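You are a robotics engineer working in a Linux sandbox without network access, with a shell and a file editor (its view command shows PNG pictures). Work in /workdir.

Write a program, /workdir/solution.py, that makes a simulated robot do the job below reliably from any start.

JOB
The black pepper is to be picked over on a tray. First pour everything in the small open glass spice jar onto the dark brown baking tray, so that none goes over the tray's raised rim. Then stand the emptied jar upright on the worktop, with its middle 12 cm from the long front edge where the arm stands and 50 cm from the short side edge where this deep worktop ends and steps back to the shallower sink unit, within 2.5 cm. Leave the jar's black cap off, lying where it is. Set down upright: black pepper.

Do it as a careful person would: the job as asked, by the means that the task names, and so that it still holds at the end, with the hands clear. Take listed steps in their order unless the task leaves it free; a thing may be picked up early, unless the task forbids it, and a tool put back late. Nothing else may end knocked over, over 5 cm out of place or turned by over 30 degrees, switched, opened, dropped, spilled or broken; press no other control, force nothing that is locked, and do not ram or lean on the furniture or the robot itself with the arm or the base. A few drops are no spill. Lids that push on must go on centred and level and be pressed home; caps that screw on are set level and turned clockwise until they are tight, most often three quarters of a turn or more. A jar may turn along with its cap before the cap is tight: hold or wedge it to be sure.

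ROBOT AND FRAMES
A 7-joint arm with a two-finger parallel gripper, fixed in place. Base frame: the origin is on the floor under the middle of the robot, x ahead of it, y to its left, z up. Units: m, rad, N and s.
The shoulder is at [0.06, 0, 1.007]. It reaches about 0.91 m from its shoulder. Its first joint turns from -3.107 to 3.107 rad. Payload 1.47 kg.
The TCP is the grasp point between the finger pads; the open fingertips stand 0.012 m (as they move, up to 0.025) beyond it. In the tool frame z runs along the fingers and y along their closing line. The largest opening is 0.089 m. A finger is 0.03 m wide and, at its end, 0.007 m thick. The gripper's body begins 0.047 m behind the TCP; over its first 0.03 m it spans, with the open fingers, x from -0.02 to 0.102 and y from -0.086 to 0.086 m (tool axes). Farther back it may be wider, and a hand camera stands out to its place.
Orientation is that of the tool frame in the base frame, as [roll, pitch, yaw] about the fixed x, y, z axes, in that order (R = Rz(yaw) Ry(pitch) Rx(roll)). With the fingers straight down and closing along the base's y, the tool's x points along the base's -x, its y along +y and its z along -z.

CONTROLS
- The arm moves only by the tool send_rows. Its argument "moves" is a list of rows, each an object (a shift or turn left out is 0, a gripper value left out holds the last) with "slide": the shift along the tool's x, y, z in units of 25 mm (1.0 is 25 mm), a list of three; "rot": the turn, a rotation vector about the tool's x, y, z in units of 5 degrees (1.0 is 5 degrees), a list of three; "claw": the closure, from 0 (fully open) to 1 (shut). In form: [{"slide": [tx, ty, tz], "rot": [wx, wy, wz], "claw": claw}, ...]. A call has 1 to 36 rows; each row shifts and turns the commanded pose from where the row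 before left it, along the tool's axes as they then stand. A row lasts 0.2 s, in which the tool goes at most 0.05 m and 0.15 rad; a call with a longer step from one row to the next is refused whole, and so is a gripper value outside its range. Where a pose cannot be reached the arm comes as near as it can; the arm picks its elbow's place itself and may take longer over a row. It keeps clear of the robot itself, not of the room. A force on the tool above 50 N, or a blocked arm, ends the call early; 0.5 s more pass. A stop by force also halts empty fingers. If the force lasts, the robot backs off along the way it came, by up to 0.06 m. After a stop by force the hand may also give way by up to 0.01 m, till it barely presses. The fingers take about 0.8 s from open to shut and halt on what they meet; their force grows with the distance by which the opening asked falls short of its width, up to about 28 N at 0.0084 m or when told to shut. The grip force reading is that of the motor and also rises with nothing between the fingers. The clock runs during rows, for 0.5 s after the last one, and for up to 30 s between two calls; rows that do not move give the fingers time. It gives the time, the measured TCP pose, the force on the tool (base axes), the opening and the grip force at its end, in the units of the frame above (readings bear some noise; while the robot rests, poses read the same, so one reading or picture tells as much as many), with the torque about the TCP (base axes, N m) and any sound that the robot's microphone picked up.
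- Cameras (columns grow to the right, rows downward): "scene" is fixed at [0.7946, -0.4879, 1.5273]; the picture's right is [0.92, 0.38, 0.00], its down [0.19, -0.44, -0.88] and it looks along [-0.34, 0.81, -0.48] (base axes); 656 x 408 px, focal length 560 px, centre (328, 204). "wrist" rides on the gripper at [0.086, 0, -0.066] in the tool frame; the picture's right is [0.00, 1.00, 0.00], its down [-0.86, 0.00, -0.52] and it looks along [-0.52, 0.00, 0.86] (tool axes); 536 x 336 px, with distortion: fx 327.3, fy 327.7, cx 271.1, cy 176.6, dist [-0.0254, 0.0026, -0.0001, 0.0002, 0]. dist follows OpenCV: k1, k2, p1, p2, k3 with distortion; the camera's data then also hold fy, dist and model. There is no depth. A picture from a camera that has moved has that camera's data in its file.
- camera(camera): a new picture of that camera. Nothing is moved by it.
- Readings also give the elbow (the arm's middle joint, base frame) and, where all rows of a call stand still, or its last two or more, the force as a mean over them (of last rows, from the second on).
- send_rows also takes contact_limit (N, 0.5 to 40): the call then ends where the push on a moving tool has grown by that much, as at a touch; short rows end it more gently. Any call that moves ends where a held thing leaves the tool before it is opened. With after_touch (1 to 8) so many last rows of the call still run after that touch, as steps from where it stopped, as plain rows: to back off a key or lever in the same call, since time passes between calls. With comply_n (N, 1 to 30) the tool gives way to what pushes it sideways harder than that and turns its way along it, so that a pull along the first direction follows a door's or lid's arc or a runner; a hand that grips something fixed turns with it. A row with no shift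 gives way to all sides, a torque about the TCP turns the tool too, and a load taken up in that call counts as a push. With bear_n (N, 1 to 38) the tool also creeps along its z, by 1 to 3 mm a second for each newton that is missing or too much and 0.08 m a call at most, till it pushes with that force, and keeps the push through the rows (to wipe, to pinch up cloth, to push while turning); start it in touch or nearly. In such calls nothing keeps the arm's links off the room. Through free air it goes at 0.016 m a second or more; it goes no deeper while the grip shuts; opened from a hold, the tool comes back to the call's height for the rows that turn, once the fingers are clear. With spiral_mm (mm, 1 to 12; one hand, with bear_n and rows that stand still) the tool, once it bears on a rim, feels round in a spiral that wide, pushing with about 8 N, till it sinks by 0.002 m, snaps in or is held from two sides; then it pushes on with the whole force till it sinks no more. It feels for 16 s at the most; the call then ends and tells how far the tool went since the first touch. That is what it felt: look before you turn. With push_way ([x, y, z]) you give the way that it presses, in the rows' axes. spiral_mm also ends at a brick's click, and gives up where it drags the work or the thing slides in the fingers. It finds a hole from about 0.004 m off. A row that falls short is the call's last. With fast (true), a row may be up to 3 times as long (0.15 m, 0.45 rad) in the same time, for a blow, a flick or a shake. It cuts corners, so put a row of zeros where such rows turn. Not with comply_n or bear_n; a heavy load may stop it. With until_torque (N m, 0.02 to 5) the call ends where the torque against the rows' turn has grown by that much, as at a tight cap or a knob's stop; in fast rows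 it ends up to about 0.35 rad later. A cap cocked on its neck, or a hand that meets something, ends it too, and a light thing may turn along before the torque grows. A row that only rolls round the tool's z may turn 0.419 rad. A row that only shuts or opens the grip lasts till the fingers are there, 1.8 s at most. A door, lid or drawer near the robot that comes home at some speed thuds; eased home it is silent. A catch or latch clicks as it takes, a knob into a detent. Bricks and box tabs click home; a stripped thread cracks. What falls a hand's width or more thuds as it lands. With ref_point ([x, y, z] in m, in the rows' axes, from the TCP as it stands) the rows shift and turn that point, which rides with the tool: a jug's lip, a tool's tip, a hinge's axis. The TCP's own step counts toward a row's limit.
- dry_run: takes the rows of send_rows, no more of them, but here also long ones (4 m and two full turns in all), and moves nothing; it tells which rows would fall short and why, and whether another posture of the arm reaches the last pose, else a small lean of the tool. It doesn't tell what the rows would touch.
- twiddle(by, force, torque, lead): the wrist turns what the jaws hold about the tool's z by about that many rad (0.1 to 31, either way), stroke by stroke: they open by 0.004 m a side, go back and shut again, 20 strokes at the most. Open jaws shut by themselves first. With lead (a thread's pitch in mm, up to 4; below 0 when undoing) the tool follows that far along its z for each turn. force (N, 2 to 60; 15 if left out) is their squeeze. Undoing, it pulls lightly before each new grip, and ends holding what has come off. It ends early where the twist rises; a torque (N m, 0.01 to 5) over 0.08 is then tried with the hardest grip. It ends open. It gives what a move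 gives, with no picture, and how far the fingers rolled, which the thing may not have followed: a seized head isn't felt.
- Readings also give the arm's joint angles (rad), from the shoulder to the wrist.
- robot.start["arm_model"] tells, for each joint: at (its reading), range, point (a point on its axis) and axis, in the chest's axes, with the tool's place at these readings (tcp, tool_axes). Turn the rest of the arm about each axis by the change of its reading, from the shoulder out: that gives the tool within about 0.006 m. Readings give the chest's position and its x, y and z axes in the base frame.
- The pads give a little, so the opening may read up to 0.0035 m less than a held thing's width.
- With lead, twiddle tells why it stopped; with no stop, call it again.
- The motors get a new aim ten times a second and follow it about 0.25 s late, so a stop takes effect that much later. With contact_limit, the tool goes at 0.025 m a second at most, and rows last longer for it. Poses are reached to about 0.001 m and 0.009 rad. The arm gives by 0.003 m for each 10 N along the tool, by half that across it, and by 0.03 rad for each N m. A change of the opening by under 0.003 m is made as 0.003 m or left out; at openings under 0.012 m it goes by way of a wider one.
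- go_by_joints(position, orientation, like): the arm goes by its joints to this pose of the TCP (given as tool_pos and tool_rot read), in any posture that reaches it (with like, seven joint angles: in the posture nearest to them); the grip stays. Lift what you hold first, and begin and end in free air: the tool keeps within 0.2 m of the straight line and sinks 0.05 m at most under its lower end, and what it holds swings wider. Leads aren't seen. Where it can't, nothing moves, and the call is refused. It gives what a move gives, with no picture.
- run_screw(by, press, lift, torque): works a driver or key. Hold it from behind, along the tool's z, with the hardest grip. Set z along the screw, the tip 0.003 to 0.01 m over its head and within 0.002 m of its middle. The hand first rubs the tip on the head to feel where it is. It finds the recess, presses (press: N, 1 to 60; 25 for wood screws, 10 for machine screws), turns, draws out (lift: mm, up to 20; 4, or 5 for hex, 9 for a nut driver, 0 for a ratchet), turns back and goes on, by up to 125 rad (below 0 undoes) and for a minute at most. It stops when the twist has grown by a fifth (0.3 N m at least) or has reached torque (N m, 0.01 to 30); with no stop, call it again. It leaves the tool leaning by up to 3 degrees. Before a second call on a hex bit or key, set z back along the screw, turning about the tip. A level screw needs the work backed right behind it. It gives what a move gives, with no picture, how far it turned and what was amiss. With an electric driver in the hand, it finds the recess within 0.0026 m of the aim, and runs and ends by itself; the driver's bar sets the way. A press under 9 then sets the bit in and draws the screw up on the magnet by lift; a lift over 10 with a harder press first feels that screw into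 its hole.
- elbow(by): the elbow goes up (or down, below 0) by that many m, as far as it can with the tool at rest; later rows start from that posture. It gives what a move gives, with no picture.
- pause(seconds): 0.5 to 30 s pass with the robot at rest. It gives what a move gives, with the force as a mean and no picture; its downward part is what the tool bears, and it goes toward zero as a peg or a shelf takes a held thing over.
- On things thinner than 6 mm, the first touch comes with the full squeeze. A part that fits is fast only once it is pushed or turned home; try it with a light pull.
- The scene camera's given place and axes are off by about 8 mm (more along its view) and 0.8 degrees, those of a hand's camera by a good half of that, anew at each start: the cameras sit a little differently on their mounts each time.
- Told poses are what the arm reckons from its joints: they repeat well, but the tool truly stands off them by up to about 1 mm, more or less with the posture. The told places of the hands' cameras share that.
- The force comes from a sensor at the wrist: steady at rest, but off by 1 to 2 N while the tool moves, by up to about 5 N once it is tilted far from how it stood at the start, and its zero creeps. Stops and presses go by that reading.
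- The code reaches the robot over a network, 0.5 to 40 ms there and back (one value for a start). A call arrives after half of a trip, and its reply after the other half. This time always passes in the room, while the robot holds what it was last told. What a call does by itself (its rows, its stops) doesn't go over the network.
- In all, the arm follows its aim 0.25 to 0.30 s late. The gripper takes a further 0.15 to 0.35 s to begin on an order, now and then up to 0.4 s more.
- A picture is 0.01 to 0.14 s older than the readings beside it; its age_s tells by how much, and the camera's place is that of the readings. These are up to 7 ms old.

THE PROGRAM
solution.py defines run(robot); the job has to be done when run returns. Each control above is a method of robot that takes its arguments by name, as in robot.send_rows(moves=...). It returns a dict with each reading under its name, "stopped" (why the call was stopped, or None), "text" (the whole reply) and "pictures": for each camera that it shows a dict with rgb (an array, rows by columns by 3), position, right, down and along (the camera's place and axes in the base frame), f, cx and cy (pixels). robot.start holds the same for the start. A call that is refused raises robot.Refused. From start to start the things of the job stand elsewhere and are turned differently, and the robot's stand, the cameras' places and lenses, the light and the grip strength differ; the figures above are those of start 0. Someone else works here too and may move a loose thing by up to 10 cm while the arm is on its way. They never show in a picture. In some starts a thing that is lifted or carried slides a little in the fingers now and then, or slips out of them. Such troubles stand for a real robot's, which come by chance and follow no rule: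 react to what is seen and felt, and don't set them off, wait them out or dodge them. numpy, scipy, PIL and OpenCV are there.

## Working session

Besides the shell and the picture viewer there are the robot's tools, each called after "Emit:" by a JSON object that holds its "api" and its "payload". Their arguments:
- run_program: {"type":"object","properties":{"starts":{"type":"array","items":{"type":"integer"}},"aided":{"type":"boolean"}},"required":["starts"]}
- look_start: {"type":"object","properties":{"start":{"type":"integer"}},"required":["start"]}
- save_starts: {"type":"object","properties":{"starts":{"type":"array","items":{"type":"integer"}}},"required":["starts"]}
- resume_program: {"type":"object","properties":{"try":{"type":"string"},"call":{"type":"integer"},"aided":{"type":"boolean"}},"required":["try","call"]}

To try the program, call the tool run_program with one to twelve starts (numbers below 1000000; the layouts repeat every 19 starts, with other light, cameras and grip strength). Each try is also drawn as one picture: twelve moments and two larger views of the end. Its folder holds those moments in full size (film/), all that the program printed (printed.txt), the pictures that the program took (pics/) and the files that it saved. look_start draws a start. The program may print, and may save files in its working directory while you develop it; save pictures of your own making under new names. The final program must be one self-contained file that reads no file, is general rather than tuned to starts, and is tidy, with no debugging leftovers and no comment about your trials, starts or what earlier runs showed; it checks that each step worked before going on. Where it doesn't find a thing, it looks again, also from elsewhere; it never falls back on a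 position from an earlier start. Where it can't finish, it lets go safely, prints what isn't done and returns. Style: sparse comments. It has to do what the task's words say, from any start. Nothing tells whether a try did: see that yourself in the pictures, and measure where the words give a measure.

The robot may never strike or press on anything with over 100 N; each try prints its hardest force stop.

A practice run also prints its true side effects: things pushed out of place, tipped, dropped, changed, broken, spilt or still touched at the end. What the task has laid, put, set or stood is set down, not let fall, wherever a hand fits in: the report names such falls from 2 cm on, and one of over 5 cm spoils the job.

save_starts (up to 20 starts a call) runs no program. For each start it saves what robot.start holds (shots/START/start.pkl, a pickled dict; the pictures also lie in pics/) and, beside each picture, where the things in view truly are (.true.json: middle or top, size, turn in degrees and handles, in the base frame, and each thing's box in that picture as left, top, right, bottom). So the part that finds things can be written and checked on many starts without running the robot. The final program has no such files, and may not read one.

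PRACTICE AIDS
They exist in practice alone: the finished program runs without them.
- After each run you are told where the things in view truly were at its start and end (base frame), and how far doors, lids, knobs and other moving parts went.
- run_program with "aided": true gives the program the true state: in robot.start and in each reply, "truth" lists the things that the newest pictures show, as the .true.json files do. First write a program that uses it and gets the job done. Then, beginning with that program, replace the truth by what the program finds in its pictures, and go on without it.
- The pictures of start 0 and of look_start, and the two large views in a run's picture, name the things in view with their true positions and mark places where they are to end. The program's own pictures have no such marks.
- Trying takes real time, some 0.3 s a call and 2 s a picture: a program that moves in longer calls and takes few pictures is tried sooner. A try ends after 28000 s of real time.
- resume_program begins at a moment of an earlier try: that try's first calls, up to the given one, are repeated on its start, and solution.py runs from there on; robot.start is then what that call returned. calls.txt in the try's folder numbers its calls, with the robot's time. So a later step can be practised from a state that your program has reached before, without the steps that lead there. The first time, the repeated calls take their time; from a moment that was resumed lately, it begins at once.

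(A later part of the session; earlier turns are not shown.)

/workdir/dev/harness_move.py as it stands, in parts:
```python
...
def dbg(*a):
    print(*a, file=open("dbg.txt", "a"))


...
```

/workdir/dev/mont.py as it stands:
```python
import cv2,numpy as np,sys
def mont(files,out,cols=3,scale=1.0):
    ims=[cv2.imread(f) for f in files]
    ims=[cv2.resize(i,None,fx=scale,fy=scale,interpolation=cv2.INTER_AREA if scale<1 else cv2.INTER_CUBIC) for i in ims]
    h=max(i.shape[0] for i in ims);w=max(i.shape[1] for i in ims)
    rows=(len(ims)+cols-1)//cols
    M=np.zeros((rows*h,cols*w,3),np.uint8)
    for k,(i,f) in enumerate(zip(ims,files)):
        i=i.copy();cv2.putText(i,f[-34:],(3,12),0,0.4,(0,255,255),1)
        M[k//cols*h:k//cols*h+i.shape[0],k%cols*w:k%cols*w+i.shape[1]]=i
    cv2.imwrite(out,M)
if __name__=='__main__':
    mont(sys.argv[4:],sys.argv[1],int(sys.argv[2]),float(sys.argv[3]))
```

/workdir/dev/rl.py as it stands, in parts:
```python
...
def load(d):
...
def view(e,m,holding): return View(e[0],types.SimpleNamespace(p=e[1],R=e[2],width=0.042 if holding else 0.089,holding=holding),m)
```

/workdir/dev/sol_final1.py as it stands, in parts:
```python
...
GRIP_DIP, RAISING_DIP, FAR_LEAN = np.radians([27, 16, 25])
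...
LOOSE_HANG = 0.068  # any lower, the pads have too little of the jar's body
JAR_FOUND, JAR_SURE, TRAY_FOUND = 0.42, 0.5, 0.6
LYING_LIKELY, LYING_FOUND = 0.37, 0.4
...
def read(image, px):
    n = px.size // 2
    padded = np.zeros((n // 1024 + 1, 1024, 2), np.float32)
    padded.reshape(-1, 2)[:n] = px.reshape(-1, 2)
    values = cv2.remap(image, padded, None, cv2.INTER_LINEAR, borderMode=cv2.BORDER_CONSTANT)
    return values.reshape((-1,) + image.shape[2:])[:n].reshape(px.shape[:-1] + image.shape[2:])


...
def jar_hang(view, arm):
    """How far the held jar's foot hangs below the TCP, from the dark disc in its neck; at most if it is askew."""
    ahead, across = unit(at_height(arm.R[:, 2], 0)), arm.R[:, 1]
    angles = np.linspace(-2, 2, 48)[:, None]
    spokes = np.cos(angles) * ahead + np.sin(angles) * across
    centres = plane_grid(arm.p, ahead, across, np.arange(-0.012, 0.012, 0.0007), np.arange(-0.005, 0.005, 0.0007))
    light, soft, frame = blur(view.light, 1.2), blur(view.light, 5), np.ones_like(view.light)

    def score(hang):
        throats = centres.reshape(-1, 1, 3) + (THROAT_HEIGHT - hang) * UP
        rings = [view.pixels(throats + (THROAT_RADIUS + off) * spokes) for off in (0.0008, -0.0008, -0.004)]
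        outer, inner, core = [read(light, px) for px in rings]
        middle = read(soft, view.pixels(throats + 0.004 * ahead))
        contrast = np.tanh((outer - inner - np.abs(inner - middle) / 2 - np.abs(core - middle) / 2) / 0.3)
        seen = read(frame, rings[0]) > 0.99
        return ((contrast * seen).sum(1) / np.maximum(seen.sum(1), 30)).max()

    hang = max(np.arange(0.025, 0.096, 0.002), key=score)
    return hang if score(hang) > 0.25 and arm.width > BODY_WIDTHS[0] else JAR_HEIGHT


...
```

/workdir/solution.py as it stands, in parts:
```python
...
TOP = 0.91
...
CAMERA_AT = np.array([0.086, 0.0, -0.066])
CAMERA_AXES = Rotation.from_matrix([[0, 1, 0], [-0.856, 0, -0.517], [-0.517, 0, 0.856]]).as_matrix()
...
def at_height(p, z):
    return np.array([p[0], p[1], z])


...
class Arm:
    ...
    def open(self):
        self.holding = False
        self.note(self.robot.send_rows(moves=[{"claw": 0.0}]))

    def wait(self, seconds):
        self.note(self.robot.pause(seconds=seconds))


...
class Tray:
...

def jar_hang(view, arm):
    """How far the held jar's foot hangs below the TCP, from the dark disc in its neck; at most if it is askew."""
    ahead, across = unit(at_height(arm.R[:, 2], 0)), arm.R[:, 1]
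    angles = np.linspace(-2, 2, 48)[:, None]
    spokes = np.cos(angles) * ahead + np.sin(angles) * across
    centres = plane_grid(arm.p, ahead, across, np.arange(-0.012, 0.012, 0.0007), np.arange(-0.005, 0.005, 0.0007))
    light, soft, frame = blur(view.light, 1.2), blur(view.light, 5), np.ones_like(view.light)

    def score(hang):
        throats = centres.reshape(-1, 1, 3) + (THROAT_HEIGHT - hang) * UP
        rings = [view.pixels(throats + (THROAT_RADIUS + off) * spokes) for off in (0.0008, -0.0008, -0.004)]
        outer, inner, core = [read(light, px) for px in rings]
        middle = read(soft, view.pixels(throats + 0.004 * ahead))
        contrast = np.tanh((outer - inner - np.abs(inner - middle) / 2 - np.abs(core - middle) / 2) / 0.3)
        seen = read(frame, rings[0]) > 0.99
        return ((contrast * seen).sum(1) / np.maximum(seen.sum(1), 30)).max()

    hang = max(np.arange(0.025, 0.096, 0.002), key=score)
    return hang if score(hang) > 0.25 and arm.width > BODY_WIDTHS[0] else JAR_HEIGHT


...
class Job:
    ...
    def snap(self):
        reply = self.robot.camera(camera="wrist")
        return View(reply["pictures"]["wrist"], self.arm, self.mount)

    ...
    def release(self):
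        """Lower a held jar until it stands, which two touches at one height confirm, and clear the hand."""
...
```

View /workdir/dev/a.png

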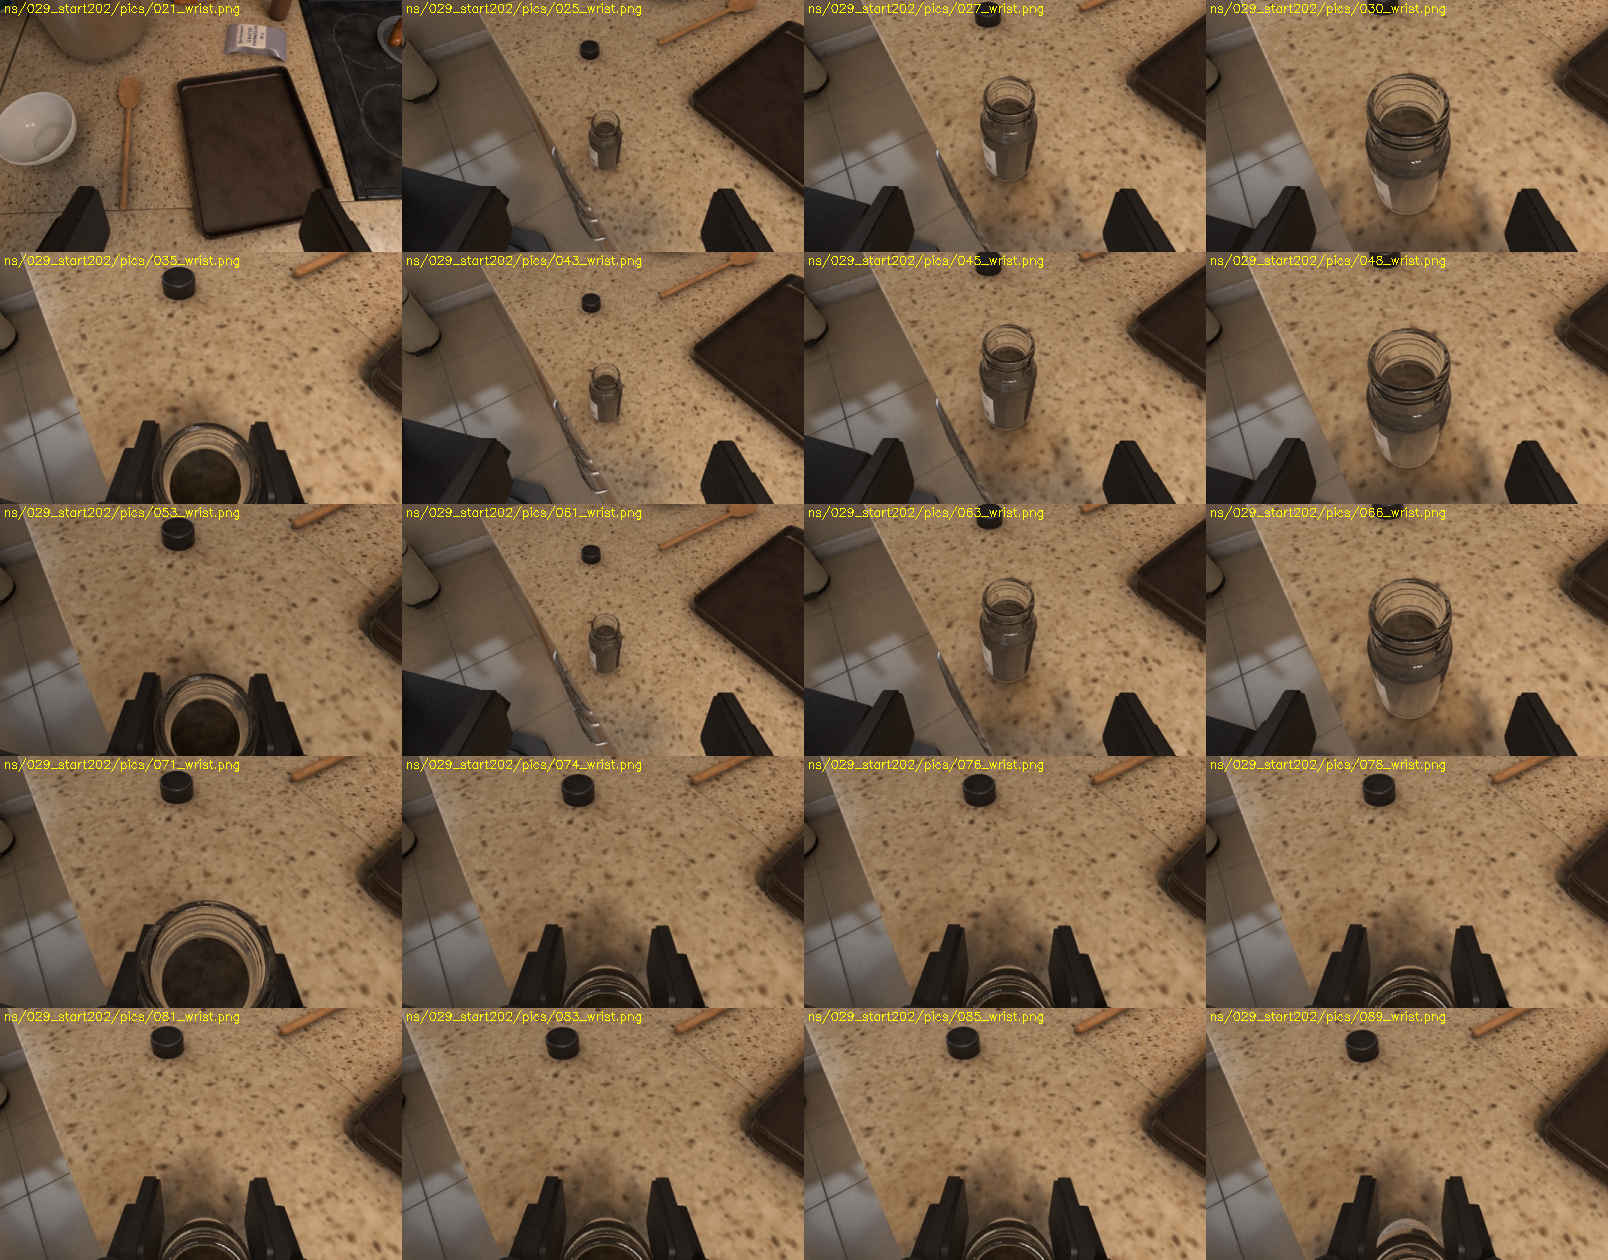

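```bash
cd /workdir/dev; cat rl.py; grep -l jar_hang t*.py; cat ../runs/029_start202/pics/074_wrist.json | head -c 900
```

```text
import sys,re,glob,json,types;sys.path[:0]=['/workdir/dev','/workdir']
from solution import *
def load(d):
    txt=open(glob.glob(d+'/**/dbg.txt',recursive=True)[0]).read()
    m=np.array(re.search(r'survey \[([^\]]*)\]',txt).group(1).split(),float)
    out={}
    for f in sorted(glob.glob(d+'/pics/*_wrist.json'))[1:]:
        pic=json.load(open(f));pic['rgb']=cv2.imread(f[:-4]+'png')[...,::-1]
        R=np.array([pic['right'],pic['down'],pic['along']]).T@CAMERA_AXES
        p=np.array(pic['position'])-R@CAMERA_AT
        out[int(f.split('/')[-1][:3])]=(pic,p,R)
    return m,out
def view(e,m,holding): return View(e[0],types.SimpleNamespace(p=e[1],R=e[2],width=0.042 if holding else 0.089,holding=holding),m)
t13.py
{"position": [0.3845, 0.244, 1.1053], "right": [0.9762, 0.217, -0.0004], "down": [0.1841, -0.8293, -0.5276], "along": [-0.1149, 0.515, -0.8495], "f": 327.3, "cx": 271.1, "cy": 176.6, "fy": 327.7, "dist": [-0.0254, 0.0026, -0.0001, 0.0002, 0], "model": "radial", "age_s": 0.034}
```

```bash
cd /workdir/dev; cat > t27.py <<'EOF'
from rl import *
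import solution as S,inspect
def load2(d):
    out={}
    for f in sorted(glob.glob(d+'/pics/*_wrist.json'))[1:]:
        pic=json.load(open(f));pic['rgb']=cv2.imread(f[:-4]+'png')[...,::-1]
        R=np.array([pic['right'],pic['down'],pic['along']]).T@CAMERA_AXES
        p=np.array(pic['position'])-R@CAMERA_AT
        out[int(f.split('/')[-1][:3])]=(pic,p,R)
    return out
src=inspect.getsource(S.jar_hang)
src=src[:src.index("    hang = max(")]+"    return np.array([score(h) for h in np.arange(0.025,0.096,0.002)])\n"
exec(src.replace('def jar_hang','def curve'),S.__dict__)
def curve(e,m=np.zeros(6)):
    return S.curve(view(e,m,True),types.SimpleNamespace(p=e[1],R=e[2],width=0.042))
if __name__=='__main__':
  P=load2('/workdir/runs/029_start202')
  np.set_printoptions(linewidth=250)
  print(np.arange(25,96,2))
  for k in (35,53,71,74,76,78,85,89):
    print(k,(curve(P[k])*100).astype(int))
EOF
python3 t27.py; cd ..; python3 dev/mont.py dev/a.png 2 1.5 runs/029_start202/pics/0{71,74,85,89}_wrist.png
```

```text
[25 27 29 31 33 35 37 39 41 43 45 47 49 51 53 55 57 59 61 63 65 67 69 71 73 75 77 79 81 83 85 87 89 91 93 95]
35 [-12  -8 -13 -12 -12 -14  -7  -8  -3  -1   2   2  -3   4   5   9  13  19  26  33  48  73  95  99  99  98  95  74  60  55  52  47  42  39  39  39]
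53 [-11 -10 -12 -14 -11 -16 -10  -9  -2   0   0   0  -2   0   0   7   7  12  18  23  28  41  66  92  98  99  99  98  85  62  55  50  47  43  40  43]
71 [24 10 10  5  2  2  4  7 13 22 31 44 96 99 99 98 92 71 62 60 60 57 52 50 49 47 45 42 39 40 39 35 31 30 28 24]
74 [-11 -10  -8 -11 -11 -10 -16 -28 -29 -35 -38 -39 -36 -33 -28 -27  -4  15  21  18  22  16  17  16  16  17  22  19  17  12  13  10  10   6   7  10]
76 [-10  -9  -7 -10 -11 -11 -16 -27 -28 -36 -37 -37 -36 -32 -31 -29  -5  17  22  17  22  17  18  15  17  20  21  19  13  10  12  10  11   5   8  10]
78 [-10  -9  -7  -9 -10 -11 -19 -26 -30 -37 -37 -36 -37 -33 -31 -29  -1  18  22  17  23  17  17  16  17  19  21  19  15  11  13  11   9   6   7  11]
85 [-11 -12 -11  -9  -6  -4 -16 -22 -31 -34 -34 -31 -29 -28 -24 -22   5  23  27  22  26  21  26  21  26  26  25  24  19  17  15  11  11   7  14  10]
89 [-12  -9 -10 -14 -11 -23 -23 -23 -24 -36 -34 -30 -20 -23 -29 -37 -37 -36 -36 -34 -34 -31 -26   9  28  35  23  28  22  19  21  24  29  20  19  18]
```

View /workdir/dev/a.png

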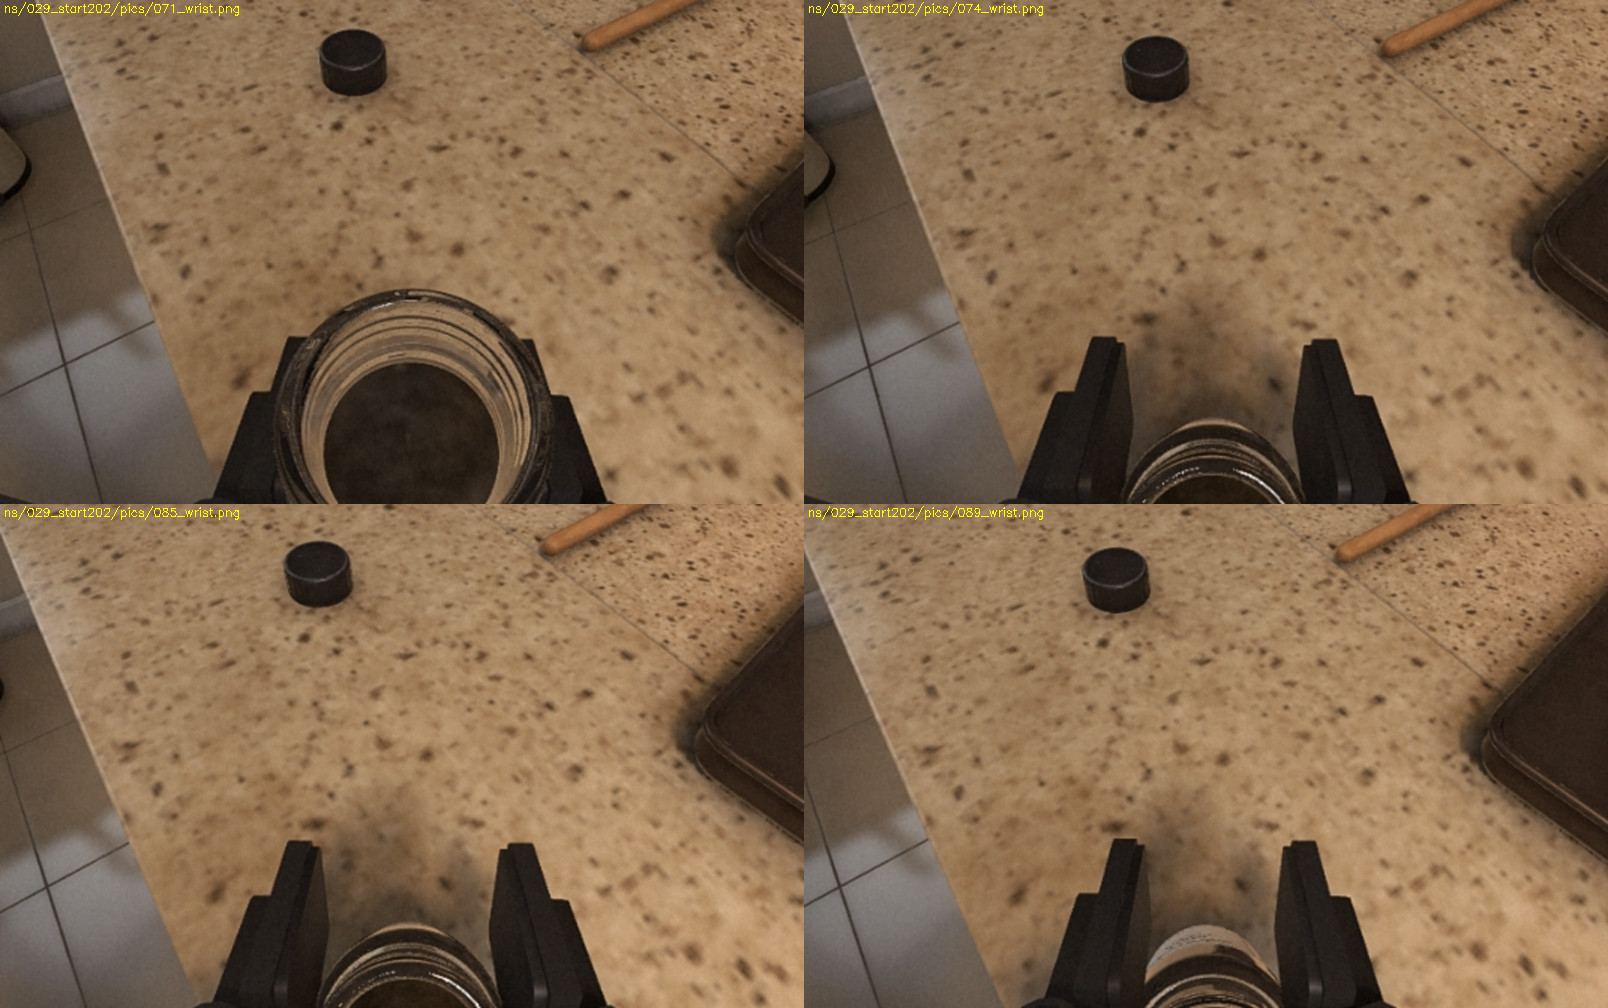

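```bash
cd /workdir/dev; cat > t28.py <<'EOF'
from t27 import *
from multiprocessing import Pool
H=np.arange(25,96,2)
def one(d):
    m,P=load(d);out=[]
    hs=[(float(l.split()[1]),np.array(re.search(r'\[([^\]]*)\]',l).group(1).split(),float),float(l.split()[-1])) for l in open(d+'/dbg.txt') if l.startswith('hang')]
    for k,e in P.items():
        c=[h for h in hs if np.linalg.norm(h[1]-e[1])<0.003]
        if c and abs(e[2][2,2]+np.sin(GRIP_DIP))<0.05:
            s=curve(e,m);out.append((d.split('/')[-1],k,int(H[s.argmax()]),round(float(s.max()),2),c[0][2]))
    return out
ds=[d for d in sorted(glob.glob('/workdir/runs/02[0-8]_*')) if glob.glob(d+'/dbg.txt')]
R=sum(Pool(2).map(one,ds),[])
import pickle;pickle.dump(R,open('hangs.pkl','wb'))
s=np.array([r[3] for r in R if r[2]<=68]);print(len(R),np.histogram(s,np.arange(0,1.01,.1))[0])
for r in R:
    if r[3]<0.8: print(r)
EOF
time timeout 570 python3 t28.py
```

```text
796 [  4   2   6  24   9  40  77 153 194 226]
('020_start138', 43, 51, 0.75, 0.0423)
('020_start138', 46, 53, 0.64, 0.0423)
('020_start138', 48, 57, 0.57, 0.0423)
('020_start138', 58, 57, 0.59, 0.0423)
('020_start138', 60, 53, 0.62, 0.0423)
('020_start138', 64, 51, 0.73, 0.0423)
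('020_start139', 36, 51, 0.72, 0.0412)
('020_start139', 39, 55, 0.7, 0.0412)
('020_start139', 52, 51, 0.7, 0.0412)
('020_start139', 55, 51, 0.71, 0.0412)
('020_start141', 36, 49, 0.79, 0.042)
('020_start141', 38, 49, 0.69, 0.042)
('020_start141', 50, 53, 0.68, 0.042)
('020_start141', 52, 55, 0.69, 0.0411)
('020_start142', 37, 53, 0.73, 0.0424)
('020_start142', 40, 51, 0.64, 0.0424)
('020_start142', 54, 51, 0.68, 0.0424)
('020_start142', 56, 51, 0.72, 0.0424)
('020_start143', 34, 53, 0.75, 0.0413)
('020_start143', 36, 53, 0.63, 0.0413)
('020_start143', 40, 51, 0.53, 0.0413)
('020_start143', 43, 51, 0.79, 0.0413)
('020_start143', 53, 51, 0.78, 0.0413)
('020_start143', 55, 51, 0.54, 0.0413)
('020_start143', 58, 53, 0.63, 0.0413)
('020_start145', 40, 53, 0.73, 0.0422)
('020_start145', 42, 53, 0.79, 0.0422)
('020_start145', 51, 53, 0.78, 0.0422)
('020_start145', 53, 53, 0.75, 0.0422)
('020_start146', 41, 49, 0.64, 0.0423)
('020_start146', 51, 49, 0.62, 0.0423)
('020_start146', 53, 49, 0.78, 0.0423)
('020_start147', 73, 49, 0.71, 0.0421)
('020_start148', 37, 63, 0.67, 0.0411)
('020_start148', 41, 59, 0.54, 0.0411)
('020_start148', 43, 65, 0.66, 0.0411)
('020_start148', 53, 65, 0.67, 0.0411)
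('020_start148', 55, 57, 0.47, 0.0411)
('020_start148', 59, 59, 0.53, 0.0411)
('020_start149', 35, 53, 0.79, 0.0423)
('020_start149', 37, 53, 0.78, 0.0423)
('020_start149', 40, 51, 0.7, 0.0423)
('020_start149', 42, 49, 0.53, 0.0423)
('020_start149', 51, 49, 0.58, 0.0423)
('020_start149', 53, 53, 0.71, 0.0423)
('021_start152', 35, 53, 0.76, 0.0424)
('021_start152', 43, 53, 0.74, 0.0424)
('021_start152', 52, 53, 0.76, 0.0424)
('021_start152', 54, 53, 0.58, 0.0424)
('021_start153', 42, 49, 0.47, 0.0425)
('021_start153', 45, 49, 0.65, 0.0425)
('021_start153', 47, 49, 0.55, 0.0425)
('021_start153', 49, 49, 0.73, 0.0425)
('021_start153', 59, 51, 0.74, 0.0411)
('021_start153', 61, 49, 0.42, 0.0425)
('021_start153', 63, 49, 0.53, 0.0425)
('021_start155', 36, 87, 0.73, 0.0424)
('021_start155', 53, 49, 0.76, 0.042)
('021_start155', 55, 49, 0.76, 0.0424)
('021_start155', 58, 51, 0.71, 0.0416)
('021_start155', 69, 51, 0.68, 0.0412)
('021_start155', 71, 49, 0.61, 0.0416)
('021_start155', 74, 53, 0.7, 0.0424)
('021_start157', 47, 49, 0.63, 0.0425)
('021_start157', 50, 57, 0.55, 0.0425)
('021_start157', 60, 55, 0.56, 0.0425)
('021_start157', 62, 51, 0.62, 0.0425)
('021_start158', 69, 73, 0.33, 0.0408)
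('021_start158', 73, 33, 0.03, 0.0408)
('021_start158', 97, 57, 0.74, 0.0423)
('021_start158', 100, 27, 0.08, 0.0335)
('021_start158', 199, 51, 0.76, 0.0413)
('021_start158', 201, 51, 0.71, 0.0413)
('021_start158', 214, 57, 0.6, 0.0413)
('021_start158', 217, 55, 0.58, 0.0413)
('021_start160', 36, 51, 0.73, 0.0425)
('021_start160', 38, 51, 0.74, 0.0425)
('021_start160', 52, 51, 0.73, 0.0425)
('021_start160', 55, 51, 0.73, 0.0425)
('021_start161', 36, 53, 0.74, 0.0423)
('021_start161', 39, 51, 0.6, 0.0423)
('021_start161', 52, 51, 0.63, 0.0423)
('021_start161', 54, 51, 0.74, 0.0423)
('023_start163', 37, 51, 0.76, 0.0416)
('023_start163', 40, 49, 0.75, 0.0413)
('023_start163', 48, 49, 0.77, 0.0413)
('023_start163', 51, 53, 0.65, 0.0416)
('023_start163', 54, 55, 0.79, 0.0413)
('023_start165', 50, 51, 0.61, 0.042)
('023_start165', 58, 51, 0.6, 0.042)
('023_start168', 40, 47, 0.71, 0.042)
('023_start168', 48, 47, 0.71, 0.042)
('023_start169', 46, 55, 0.73, 0.0424)
('023_start169', 61, 55, 0.76, 0.0424)
('023_start170', 47, 53, 0.67, 0.0424)
('023_start170', 55, 53, 0.7, 0.0424)
('023_start172', 34, 51, 0.65, 0.0425)
('023_start172', 36, 51, 0.67, 0.0425)
('023_start172', 40, 49, 0.74, 0.0425)
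('023_start172', 42, 51, 0.79, 0.0425)
('023_start172', 47, 49, 0.72, 0.0425)
('023_start172', 55, 49, 0.72, 0.0425)
('023_start172', 58, 51, 0.78, 0.0425)
('023_start177', 59, 51, 0.78, 0.0413)
('023_start177', 63, 53, 0.75, 0.0413)
('024_start173', 39, 49, 0.76, 0.0422)
('024_start173', 42, 51, 0.78, 0.0422)
('024_start173', 50, 51, 0.77, 0.0422)
('024_start173', 53, 49, 0.77, 0.0422)
('024_start176', 49, 51, 0.68, 0.0424)
('024_start176', 57, 51, 0.65, 0.0424)
('024_start178', 40, 49, 0.74, 0.0412)
('024_start178', 48, 49, 0.7, 0.0412)
('024_start179', 37, 47, 0.77, 0.0423)
('024_start179', 40, 47, 0.79, 0.0423)
('024_start179', 48, 47, 0.79, 0.0423)
('024_start180', 40, 47, 0.78, 0.0419)
('024_start180', 42, 49, 0.79, 0.0419)
('024_start180', 50, 53, 0.77, 0.0419)
('024_start180', 52, 51, 0.76, 0.0419)
('024_start182', 37, 51, 0.79, 0.0415)
('024_start182', 40, 49, 0.7, 0.0415)
('024_start182', 48, 49, 0.69, 0.0415)
('024_start182', 51, 51, 0.76, 0.0415)
('024_start183', 41, 51, 0.77, 0.0425)
('024_start184', 42, 51, 0.79, 0.0423)
('024_start184', 45, 51, 0.55, 0.0423)
('024_start184', 53, 51, 0.54, 0.0423)
('024_start184', 56, 51, 0.79, 0.0423)
('024_start185', 40, 49, 0.77, 0.0424)
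('024_start185', 54, 49, 0.55, 0.0412)
('024_start185', 58, 53, 0.67, 0.0412)
('024_start185', 61, 61, 0.79, 0.0412)
('024_start186', 50, 55, 0.76, 0.0412)
('024_start186', 53, 55, 0.76, 0.0412)
('024_start186', 56, 53, 0.75, 0.0412)
('024_start186', 58, 53, 0.79, 0.0412)
('024_start186', 71, 55, 0.75, 0.0412)
('025_start187', 54, 65, 0.75, 0.041)
('025_start188', 38, 49, 0.76, 0.0424)
('025_start188', 52, 51, 0.75, 0.0424)
('025_start189', 41, 51, 0.74, 0.0421)
('025_start189', 49, 47, 0.77, 0.0413)
('025_start189', 52, 51, 0.72, 0.0413)
('025_start190', 34, 55, 0.62, 0.0425)
('025_start190', 38, 53, 0.75, 0.0425)
('025_start190', 41, 53, 0.72, 0.0425)
('025_start190', 49, 53, 0.73, 0.0425)
('025_start190', 52, 53, 0.74, 0.0425)
('025_start191', 60, 51, 0.79, 0.0419)
('025_start191', 71, 49, 0.61, 0.0416)
('025_start191', 73, 49, 0.7, 0.0416)
('025_start191', 81, 53, 0.66, 0.0416)
('025_start192', 37, 51, 0.78, 0.0419)
('025_start192', 51, 53, 0.75, 0.0412)
('025_start194', 68, 51, 0.77, 0.0425)
('025_start194', 76, 49, 0.78, 0.0425)
('025_start194', 78, 51, 0.79, 0.0425)
('025_start194', 81, 53, 0.75, 0.0425)
('025_start195', 48, 57, 0.56, 0.0424)
('025_start195', 56, 57, 0.55, 0.0424)
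('025_start196', 39, 47, 0.78, 0.041)
('025_start196', 47, 47, 0.79, 0.041)
('025_start197', 34, 51, 0.79, 0.0421)
('025_start197', 44, 49, 0.79, 0.0421)
('025_start197', 46, 49, 0.78, 0.0421)
('025_start197', 59, 61, 0.74, 0.0411)
('025_start197', 62, 61, 0.71, 0.0411)
('025_start197', 64, 59, 0.69, 0.0411)
('025_start197', 67, 57, 0.65, 0.0411)
('025_start197', 70, 57, 0.69, 0.0411)
('025_start198', 37, 49, 0.76, 0.0425)
('025_start198', 39, 49, 0.77, 0.0425)
('025_start198', 41, 49, 0.77, 0.0425)
('025_start198', 44, 49, 0.73, 0.0425)
('025_start198', 52, 49, 0.74, 0.0425)
('025_start198', 55, 49, 0.76, 0.0425)
('026_start0', 34, 53, 0.57, 0.0426)
('026_start0', 38, 51, 0.6, 0.0426)
('026_start0', 40, 51, 0.62, 0.0426)
('026_start0', 46, 89, 0.32, 0.0445)
('026_start0', 68, 53, 0.67, 0.0422)
('026_start0', 70, 53, 0.68, 0.0422)
('026_start0', 74, 51, 0.78, 0.0422)
('026_start0', 82, 51, 0.78, 0.0422)
('026_start0', 88, 83, 0.73, 0.0422)
('026_start0', 105, 53, 0.65, 0.0422)
('026_start0', 108, 53, 0.67, 0.0422)
('026_start0', 111, 53, 0.79, 0.0422)
('026_start0', 118, 53, 0.79, 0.0422)
('026_start0', 121, 53, 0.65, 0.0426)
('026_start1', 78, 51, 0.79, 0.0416)
('026_start12', 55, 93, 0.79, 0.042)
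('026_start12', 71, 53, 0.77, 0.0412)
('026_start12', 74, 53, 0.76, 0.0412)
('026_start12', 77, 53, 0.74, 0.0412)
('026_start13', 100, 53, 0.56, 0.0412)
('026_start13', 103, 47, 0.75, 0.0412)
('026_start13', 106, 53, 0.65, 0.0412)
('026_start13', 113, 53, 0.64, 0.0412)
('026_start13', 119, 95, 0.42, 0.0412)
('026_start13', 136, 81, 0.78, 0.0415)
('026_start13', 151, 75, 0.69, 0.0412)
('026_start13', 188, 47, 0.54, 0.0412)
('026_start13', 190, 45, 0.79, 0.0415)
('026_start13', 193, 47, 0.55, 0.0412)
('026_start13', 199, 39, 0.5, 0.0412)
('026_start13', 202, 43, 0.49, 0.0412)
('026_start13', 204, 41, 0.77, 0.0412)
('026_start16', 68, 49, 0.65, 0.0424)
('026_start16', 76, 47, 0.65, 0.0424)
('026_start16', 82, 33, 0.11, 0.0331)
('026_start16', 124, 51, 0.68, 0.0424)
('026_start16', 131, 51, 0.69, 0.0424)
('026_start17', 98, 51, 0.77, 0.042)
('026_start17', 109, 43, 0.62, 0.0412)
('026_start17', 133, 49, 0.74, 0.042)
('026_start17', 142, 51, 0.77, 0.0412)
('026_start17', 145, 55, 0.78, 0.0412)
('026_start2', 42, 51, 0.75, 0.0416)
('026_start2', 44, 51, 0.77, 0.0416)
('026_start2', 50, 79, 0.53, 0.042)
('026_start2', 71, 53, 0.73, 0.0416)
('026_start2', 73, 51, 0.67, 0.0416)
('026_start2', 84, 51, 0.75, 0.0416)
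('026_start2', 87, 55, 0.58, 0.0411)
('026_start2', 110, 53, 0.7, 0.0411)
('026_start2', 112, 53, 0.69, 0.0416)
('026_start2', 122, 59, 0.56, 0.0411)
('026_start2', 126, 57, 0.46, 0.0411)
('026_start2', 129, 63, 0.59, 0.0411)
('026_start4', 40, 49, 0.79, 0.0423)
('026_start4', 42, 49, 0.79, 0.0423)
('026_start4', 50, 47, 0.02, 0.0415)
('026_start4', 121, 61, 0.3, 0.0412)
('026_start4', 125, 65, 0.31, 0.0412)
('026_start4', 128, 75, 0.13, 0.0412)
('026_start5', 38, 49, 0.74, 0.0422)
('026_start5', 44, 77, 0.66, 0.0422)
('026_start5', 61, 55, 0.61, 0.0419)
('026_start5', 65, 57, 0.61, 0.0419)
('026_start5', 69, 55, 0.6, 0.0419)
('026_start5', 77, 55, 0.6, 0.0419)
('026_start5', 82, 83, 0.73, 0.0413)
('026_start5', 98, 55, 0.56, 0.0416)
('026_start5', 102, 51, 0.65, 0.0419)
('026_start5', 105, 55, 0.64, 0.0419)
('026_start5', 112, 55, 0.63, 0.0419)
('026_start5', 115, 55, 0.65, 0.0419)
('026_start6', 62, 51, 0.65, 0.0416)
('026_start6', 69, 51, 0.73, 0.0416)
('026_start6', 84, 81, 0.74, 0.0425)
('026_start6', 104, 55, 0.65, 0.0425)
('026_start6', 107, 51, 0.74, 0.0425)
('026_start6', 127, 51, 0.77, 0.0425)
('026_start9', 68, 53, 0.77, 0.041)
('026_start9', 76, 51, 0.78, 0.041)
('027_start1', 51, 47, 0.61, 0.0416)
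('027_start1', 54, 47, 0.75, 0.0416)
('027_start1', 62, 47, 0.74, 0.0416)
('027_start1', 88, 77, 0.69, 0.0412)
('027_start1', 104, 49, 0.61, 0.0412)
('027_start1', 109, 51, 0.68, 0.0412)
('027_start1', 113, 49, 0.75, 0.0412)
('027_start14', 54, 79, 0.62, 0.042)
('027_start14', 71, 49, 0.75, 0.042)
('027_start16', 40, 49, 0.64, 0.0416)
('027_start16', 48, 47, 0.78, 0.0416)
('027_start5', 37, 49, 0.72, 0.0422)
('027_start5', 40, 51, 0.57, 0.0422)
('027_start5', 48, 51, 0.61, 0.0422)
('027_start5', 53, 79, 0.48, 0.0429)
('027_start5', 91, 51, 0.54, 0.0422)
('027_start5', 97, 51, 0.58, 0.0422)
('027_start5', 104, 51, 0.55, 0.0422)
('027_start7', 46, 49, 0.75, 0.042)
('027_start7', 54, 51, 0.77, 0.042)
('027_start7', 59, 75, 0.54, 0.0417)
('027_start7', 79, 51, 0.75, 0.0417)
('027_start7', 89, 53, 0.79, 0.0417)
('027_start7', 96, 51, 0.78, 0.042)
('027_start9', 62, 89, -0.04, 0.0414)
('027_start9', 140, 51, 0.79, 0.041)
('027_start9', 146, 53, 0.74, 0.041)
('028_start1', 50, 47, 0.75, 0.0416)
('028_start1', 52, 47, 0.76, 0.0416)
('028_start1', 77, 61, 0.34, 0.042)
('028_start1', 80, 69, 0.42, 0.0424)
('028_start1', 84, 69, 0.29, 0.0424)
('028_start1', 86, 69, 0.29, 0.0424)
('028_start1', 89, 69, 0.28, 0.0424)
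('028_start1', 109, 65, 0.31, 0.0412)
('028_start1', 113, 59, 0.25, 0.0412)
('028_start1', 132, 61, 0.39, 0.042)
('028_start1', 136, 59, 0.36, 0.042)
('028_start1', 138, 59, 0.34, 0.042)
('028_start1', 141, 59, 0.37, 0.042)
('028_start1', 144, 59, 0.34, 0.042)
('028_start1', 148, 59, 0.36, 0.042)
('028_start1', 150, 59, 0.34, 0.042)
('028_start1', 152, 59, 0.35, 0.042)
('028_start1', 154, 59, 0.36, 0.042)
('028_start1', 156, 59, 0.36, 0.042)
('028_start1', 160, 59, 0.35, 0.042)
('028_start1', 163, 61, 0.41, 0.042)
('028_start1', 170, 71, 0.23, 0.0412)
('028_start1', 186, 31, 0.21, 0.0412)
('028_start1', 202, 33, 0.25, 0.0412)
('028_start1', 219, 33, 0.24, 0.0412)
('028_start1', 235, 37, 0.27, 0.0412)
('028_start1', 238, 39, 0.33, 0.0416)
('028_start1', 240, 39, 0.33, 0.0412)
('028_start1', 243, 41, 0.33, 0.0412)
('028_start1', 245, 41, 0.35, 0.0412)
('028_start1', 251, 41, 0.37, 0.0412)
('028_start1', 254, 41, 0.37, 0.0412)
('028_start1', 256, 39, 0.32, 0.0412)
('028_start1', 258, 47, 0.42, 0.0412)
('028_start1', 261, 47, 0.4, 0.0412)
('028_start1', 264, 47, 0.37, 0.0412)
('028_start1', 268, 47, 0.37, 0.0412)
('028_start12', 40, 53, 0.78, 0.0424)
('028_start16', 44, 51, 0.66, 0.0424)
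('028_start16', 115, 57, 0.39, 0.042)
('028_start16', 118, 61, 0.47, 0.0424)
('028_start16', 122, 55, 0.04, 0.0304)
('028_start16', 185, 53, 0.67, 0.0412)
('028_start16', 187, 49, 0.61, 0.0412)
('028_start16', 194, 47, 0.66, 0.0412)
('028_start16', 196, 51, 0.79, 0.0412)
('028_start5', 37, 49, 0.78, 0.0422)
('028_start5', 39, 49, 0.77, 0.0422)
('028_start5', 42, 51, 0.58, 0.0422)
('028_start5', 53, 53, 0.59, 0.0422)
('028_start5', 56, 53, 0.63, 0.0422)
('028_start9', 87, 25, 0.1, 0.0422)
('028_start9', 111, 61, 0.77, 0.0407)
('028_start9', 122, 63, 0.73, 0.0407)
real	1m20.666s
user	2m33.323s
sys	0m1.987s
```

```bash
cd /workdir; python3 - <<'EOF'
s=open('solution.py').read()
s=s.replace("score(hang) > 0.25 and","score(hang) > THROAT_FOUND and")
s=s.replace("JAR_FOUND, JAR_SURE, TRAY_FOUND = 0.42, 0.5, 0.6","JAR_FOUND, JAR_SURE, THROAT_FOUND, TRAY_FOUND = 0.42, 0.5, 0.35, 0.6")
open('solution.py','w').write(s)
EOF
diff dev/sol_final1.py solution.py; cp solution.py dev/sol_final2.py
```

```text
25c25
< JAR_FOUND, JAR_SURE, TRAY_FOUND = 0.42, 0.5, 0.6
---
> JAR_FOUND, JAR_SURE, THROAT_FOUND, TRAY_FOUND = 0.42, 0.5, 0.35, 0.6
533c533
<     return hang if score(hang) > 0.25 and arm.width > BODY_WIDTHS[0] else JAR_HEIGHT
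---
>     return hang if score(hang) > THROAT_FOUND and arm.width > BODY_WIDTHS[0] else JAR_HEIGHT
```

Emit:
{"api": "run_program", "payload": {"starts": [202], "aided": true}}

```text
start 202: the program ran to its end; ended at 126 s after 66 calls; force stops 0; side effects: none; picture: runs/030_start202/film.png
truly, at the start (base frame, m): black pepper jar middle [0.379, 0.263, 0.96], turned -144.0 degrees; baking tray middle [0.693, 0.449, 0.922], turned -37.0 degrees; front ledge top [0.948, -0.183, 0.91], turned -45.0 degrees; lid middle [0.297, 0.481, 0.919], turned -45.0 degrees
truly, at the end (base frame, m): black pepper jar middle [0.447, 0.289, 0.96], turned -164.0 degrees; baking tray middle [0.693, 0.449, 0.922], turned -37.0 degrees; front ledge top [0.948, -0.183, 0.91], turned -45.0 degrees; lid middle [0.297, 0.481, 0.919], turned -45.0 degrees; top pan unit pan drawer middle [0.48, 0.426, 0.784], slid to 0.0 (shut 0.0, open 0.475)
truly, parts that move: top pan unit pan drawer slides from 0 (shut) to 475 (open) mm: 0 at the start, 0 to 0 on the way, 0 at the end
Setback: the jar slid down in the fingers.
```

```bash
cd /workdir; cat dev/sol_final2.py > solution.py; cat >> solution.py <<'EOF'


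class Chain:
    def __init__(self, start):
        self.points = np.array([[0.06, 0, 1.0]] * 2)


def run(robot):
    robot.start = robot.pause(seconds=0.5)
    job = Job(robot)
    job.floor = lambda p: at_height(p, TOP)
    job.arm.holding = True
    print(job.arm.p, job.arm.width)
    job.release()
    job.arm.wait(1)
    job.snap()
EOF
```

```text
(no output)
```

Emit:
{"api": "resume_program", "payload": {"try": "029_start202", "call": 62, "aided": true}}

```text
start 202: the program ran to its end; ended at 84 s after 6 calls; force stops 0; side effects: none; picture: runs/031_start202/film.png
truly, at the start (base frame, m): black pepper jar middle [0.379, 0.263, 0.96], turned -144.0 degrees; baking tray middle [0.693, 0.449, 0.922], turned -37.0 degrees; front ledge top [0.948, -0.183, 0.91], turned -45.0 degrees; lid middle [0.297, 0.481, 0.919], turned -45.0 degrees
truly, at the end (base frame, m): black pepper jar middle [0.379, 0.272, 0.96], turned -154.0 degrees; baking tray middle [0.693, 0.449, 0.922], turned -37.0 degrees; front ledge top [0.948, -0.183, 0.91], turned -45.0 degrees; lid middle [0.297, 0.481, 0.919], turned -45.0 degrees; top pan unit pan drawer middle [0.48, 0.426, 0.784], slid to 0.0 (shut 0.0, open 0.475)
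truly, parts that move: top pan unit pan drawer slides from 0 (shut) to 475 (open) mm: 0 at the start, 0 to 0 on the way, 0 at the end
[0.3803 0.263  0.9974] 0.0408
```

```bash
cd /workdir; cp dev/sol_final2.py solution.py; tail -5 solution.py
```

```text
    job.rise()
    if not job.poured:
        print("Not done: the pepper wasn't seen poured out on the tray.")
    if not job.placed:
        print("Not done: the jar wasn't seen standing at its spot.")
```

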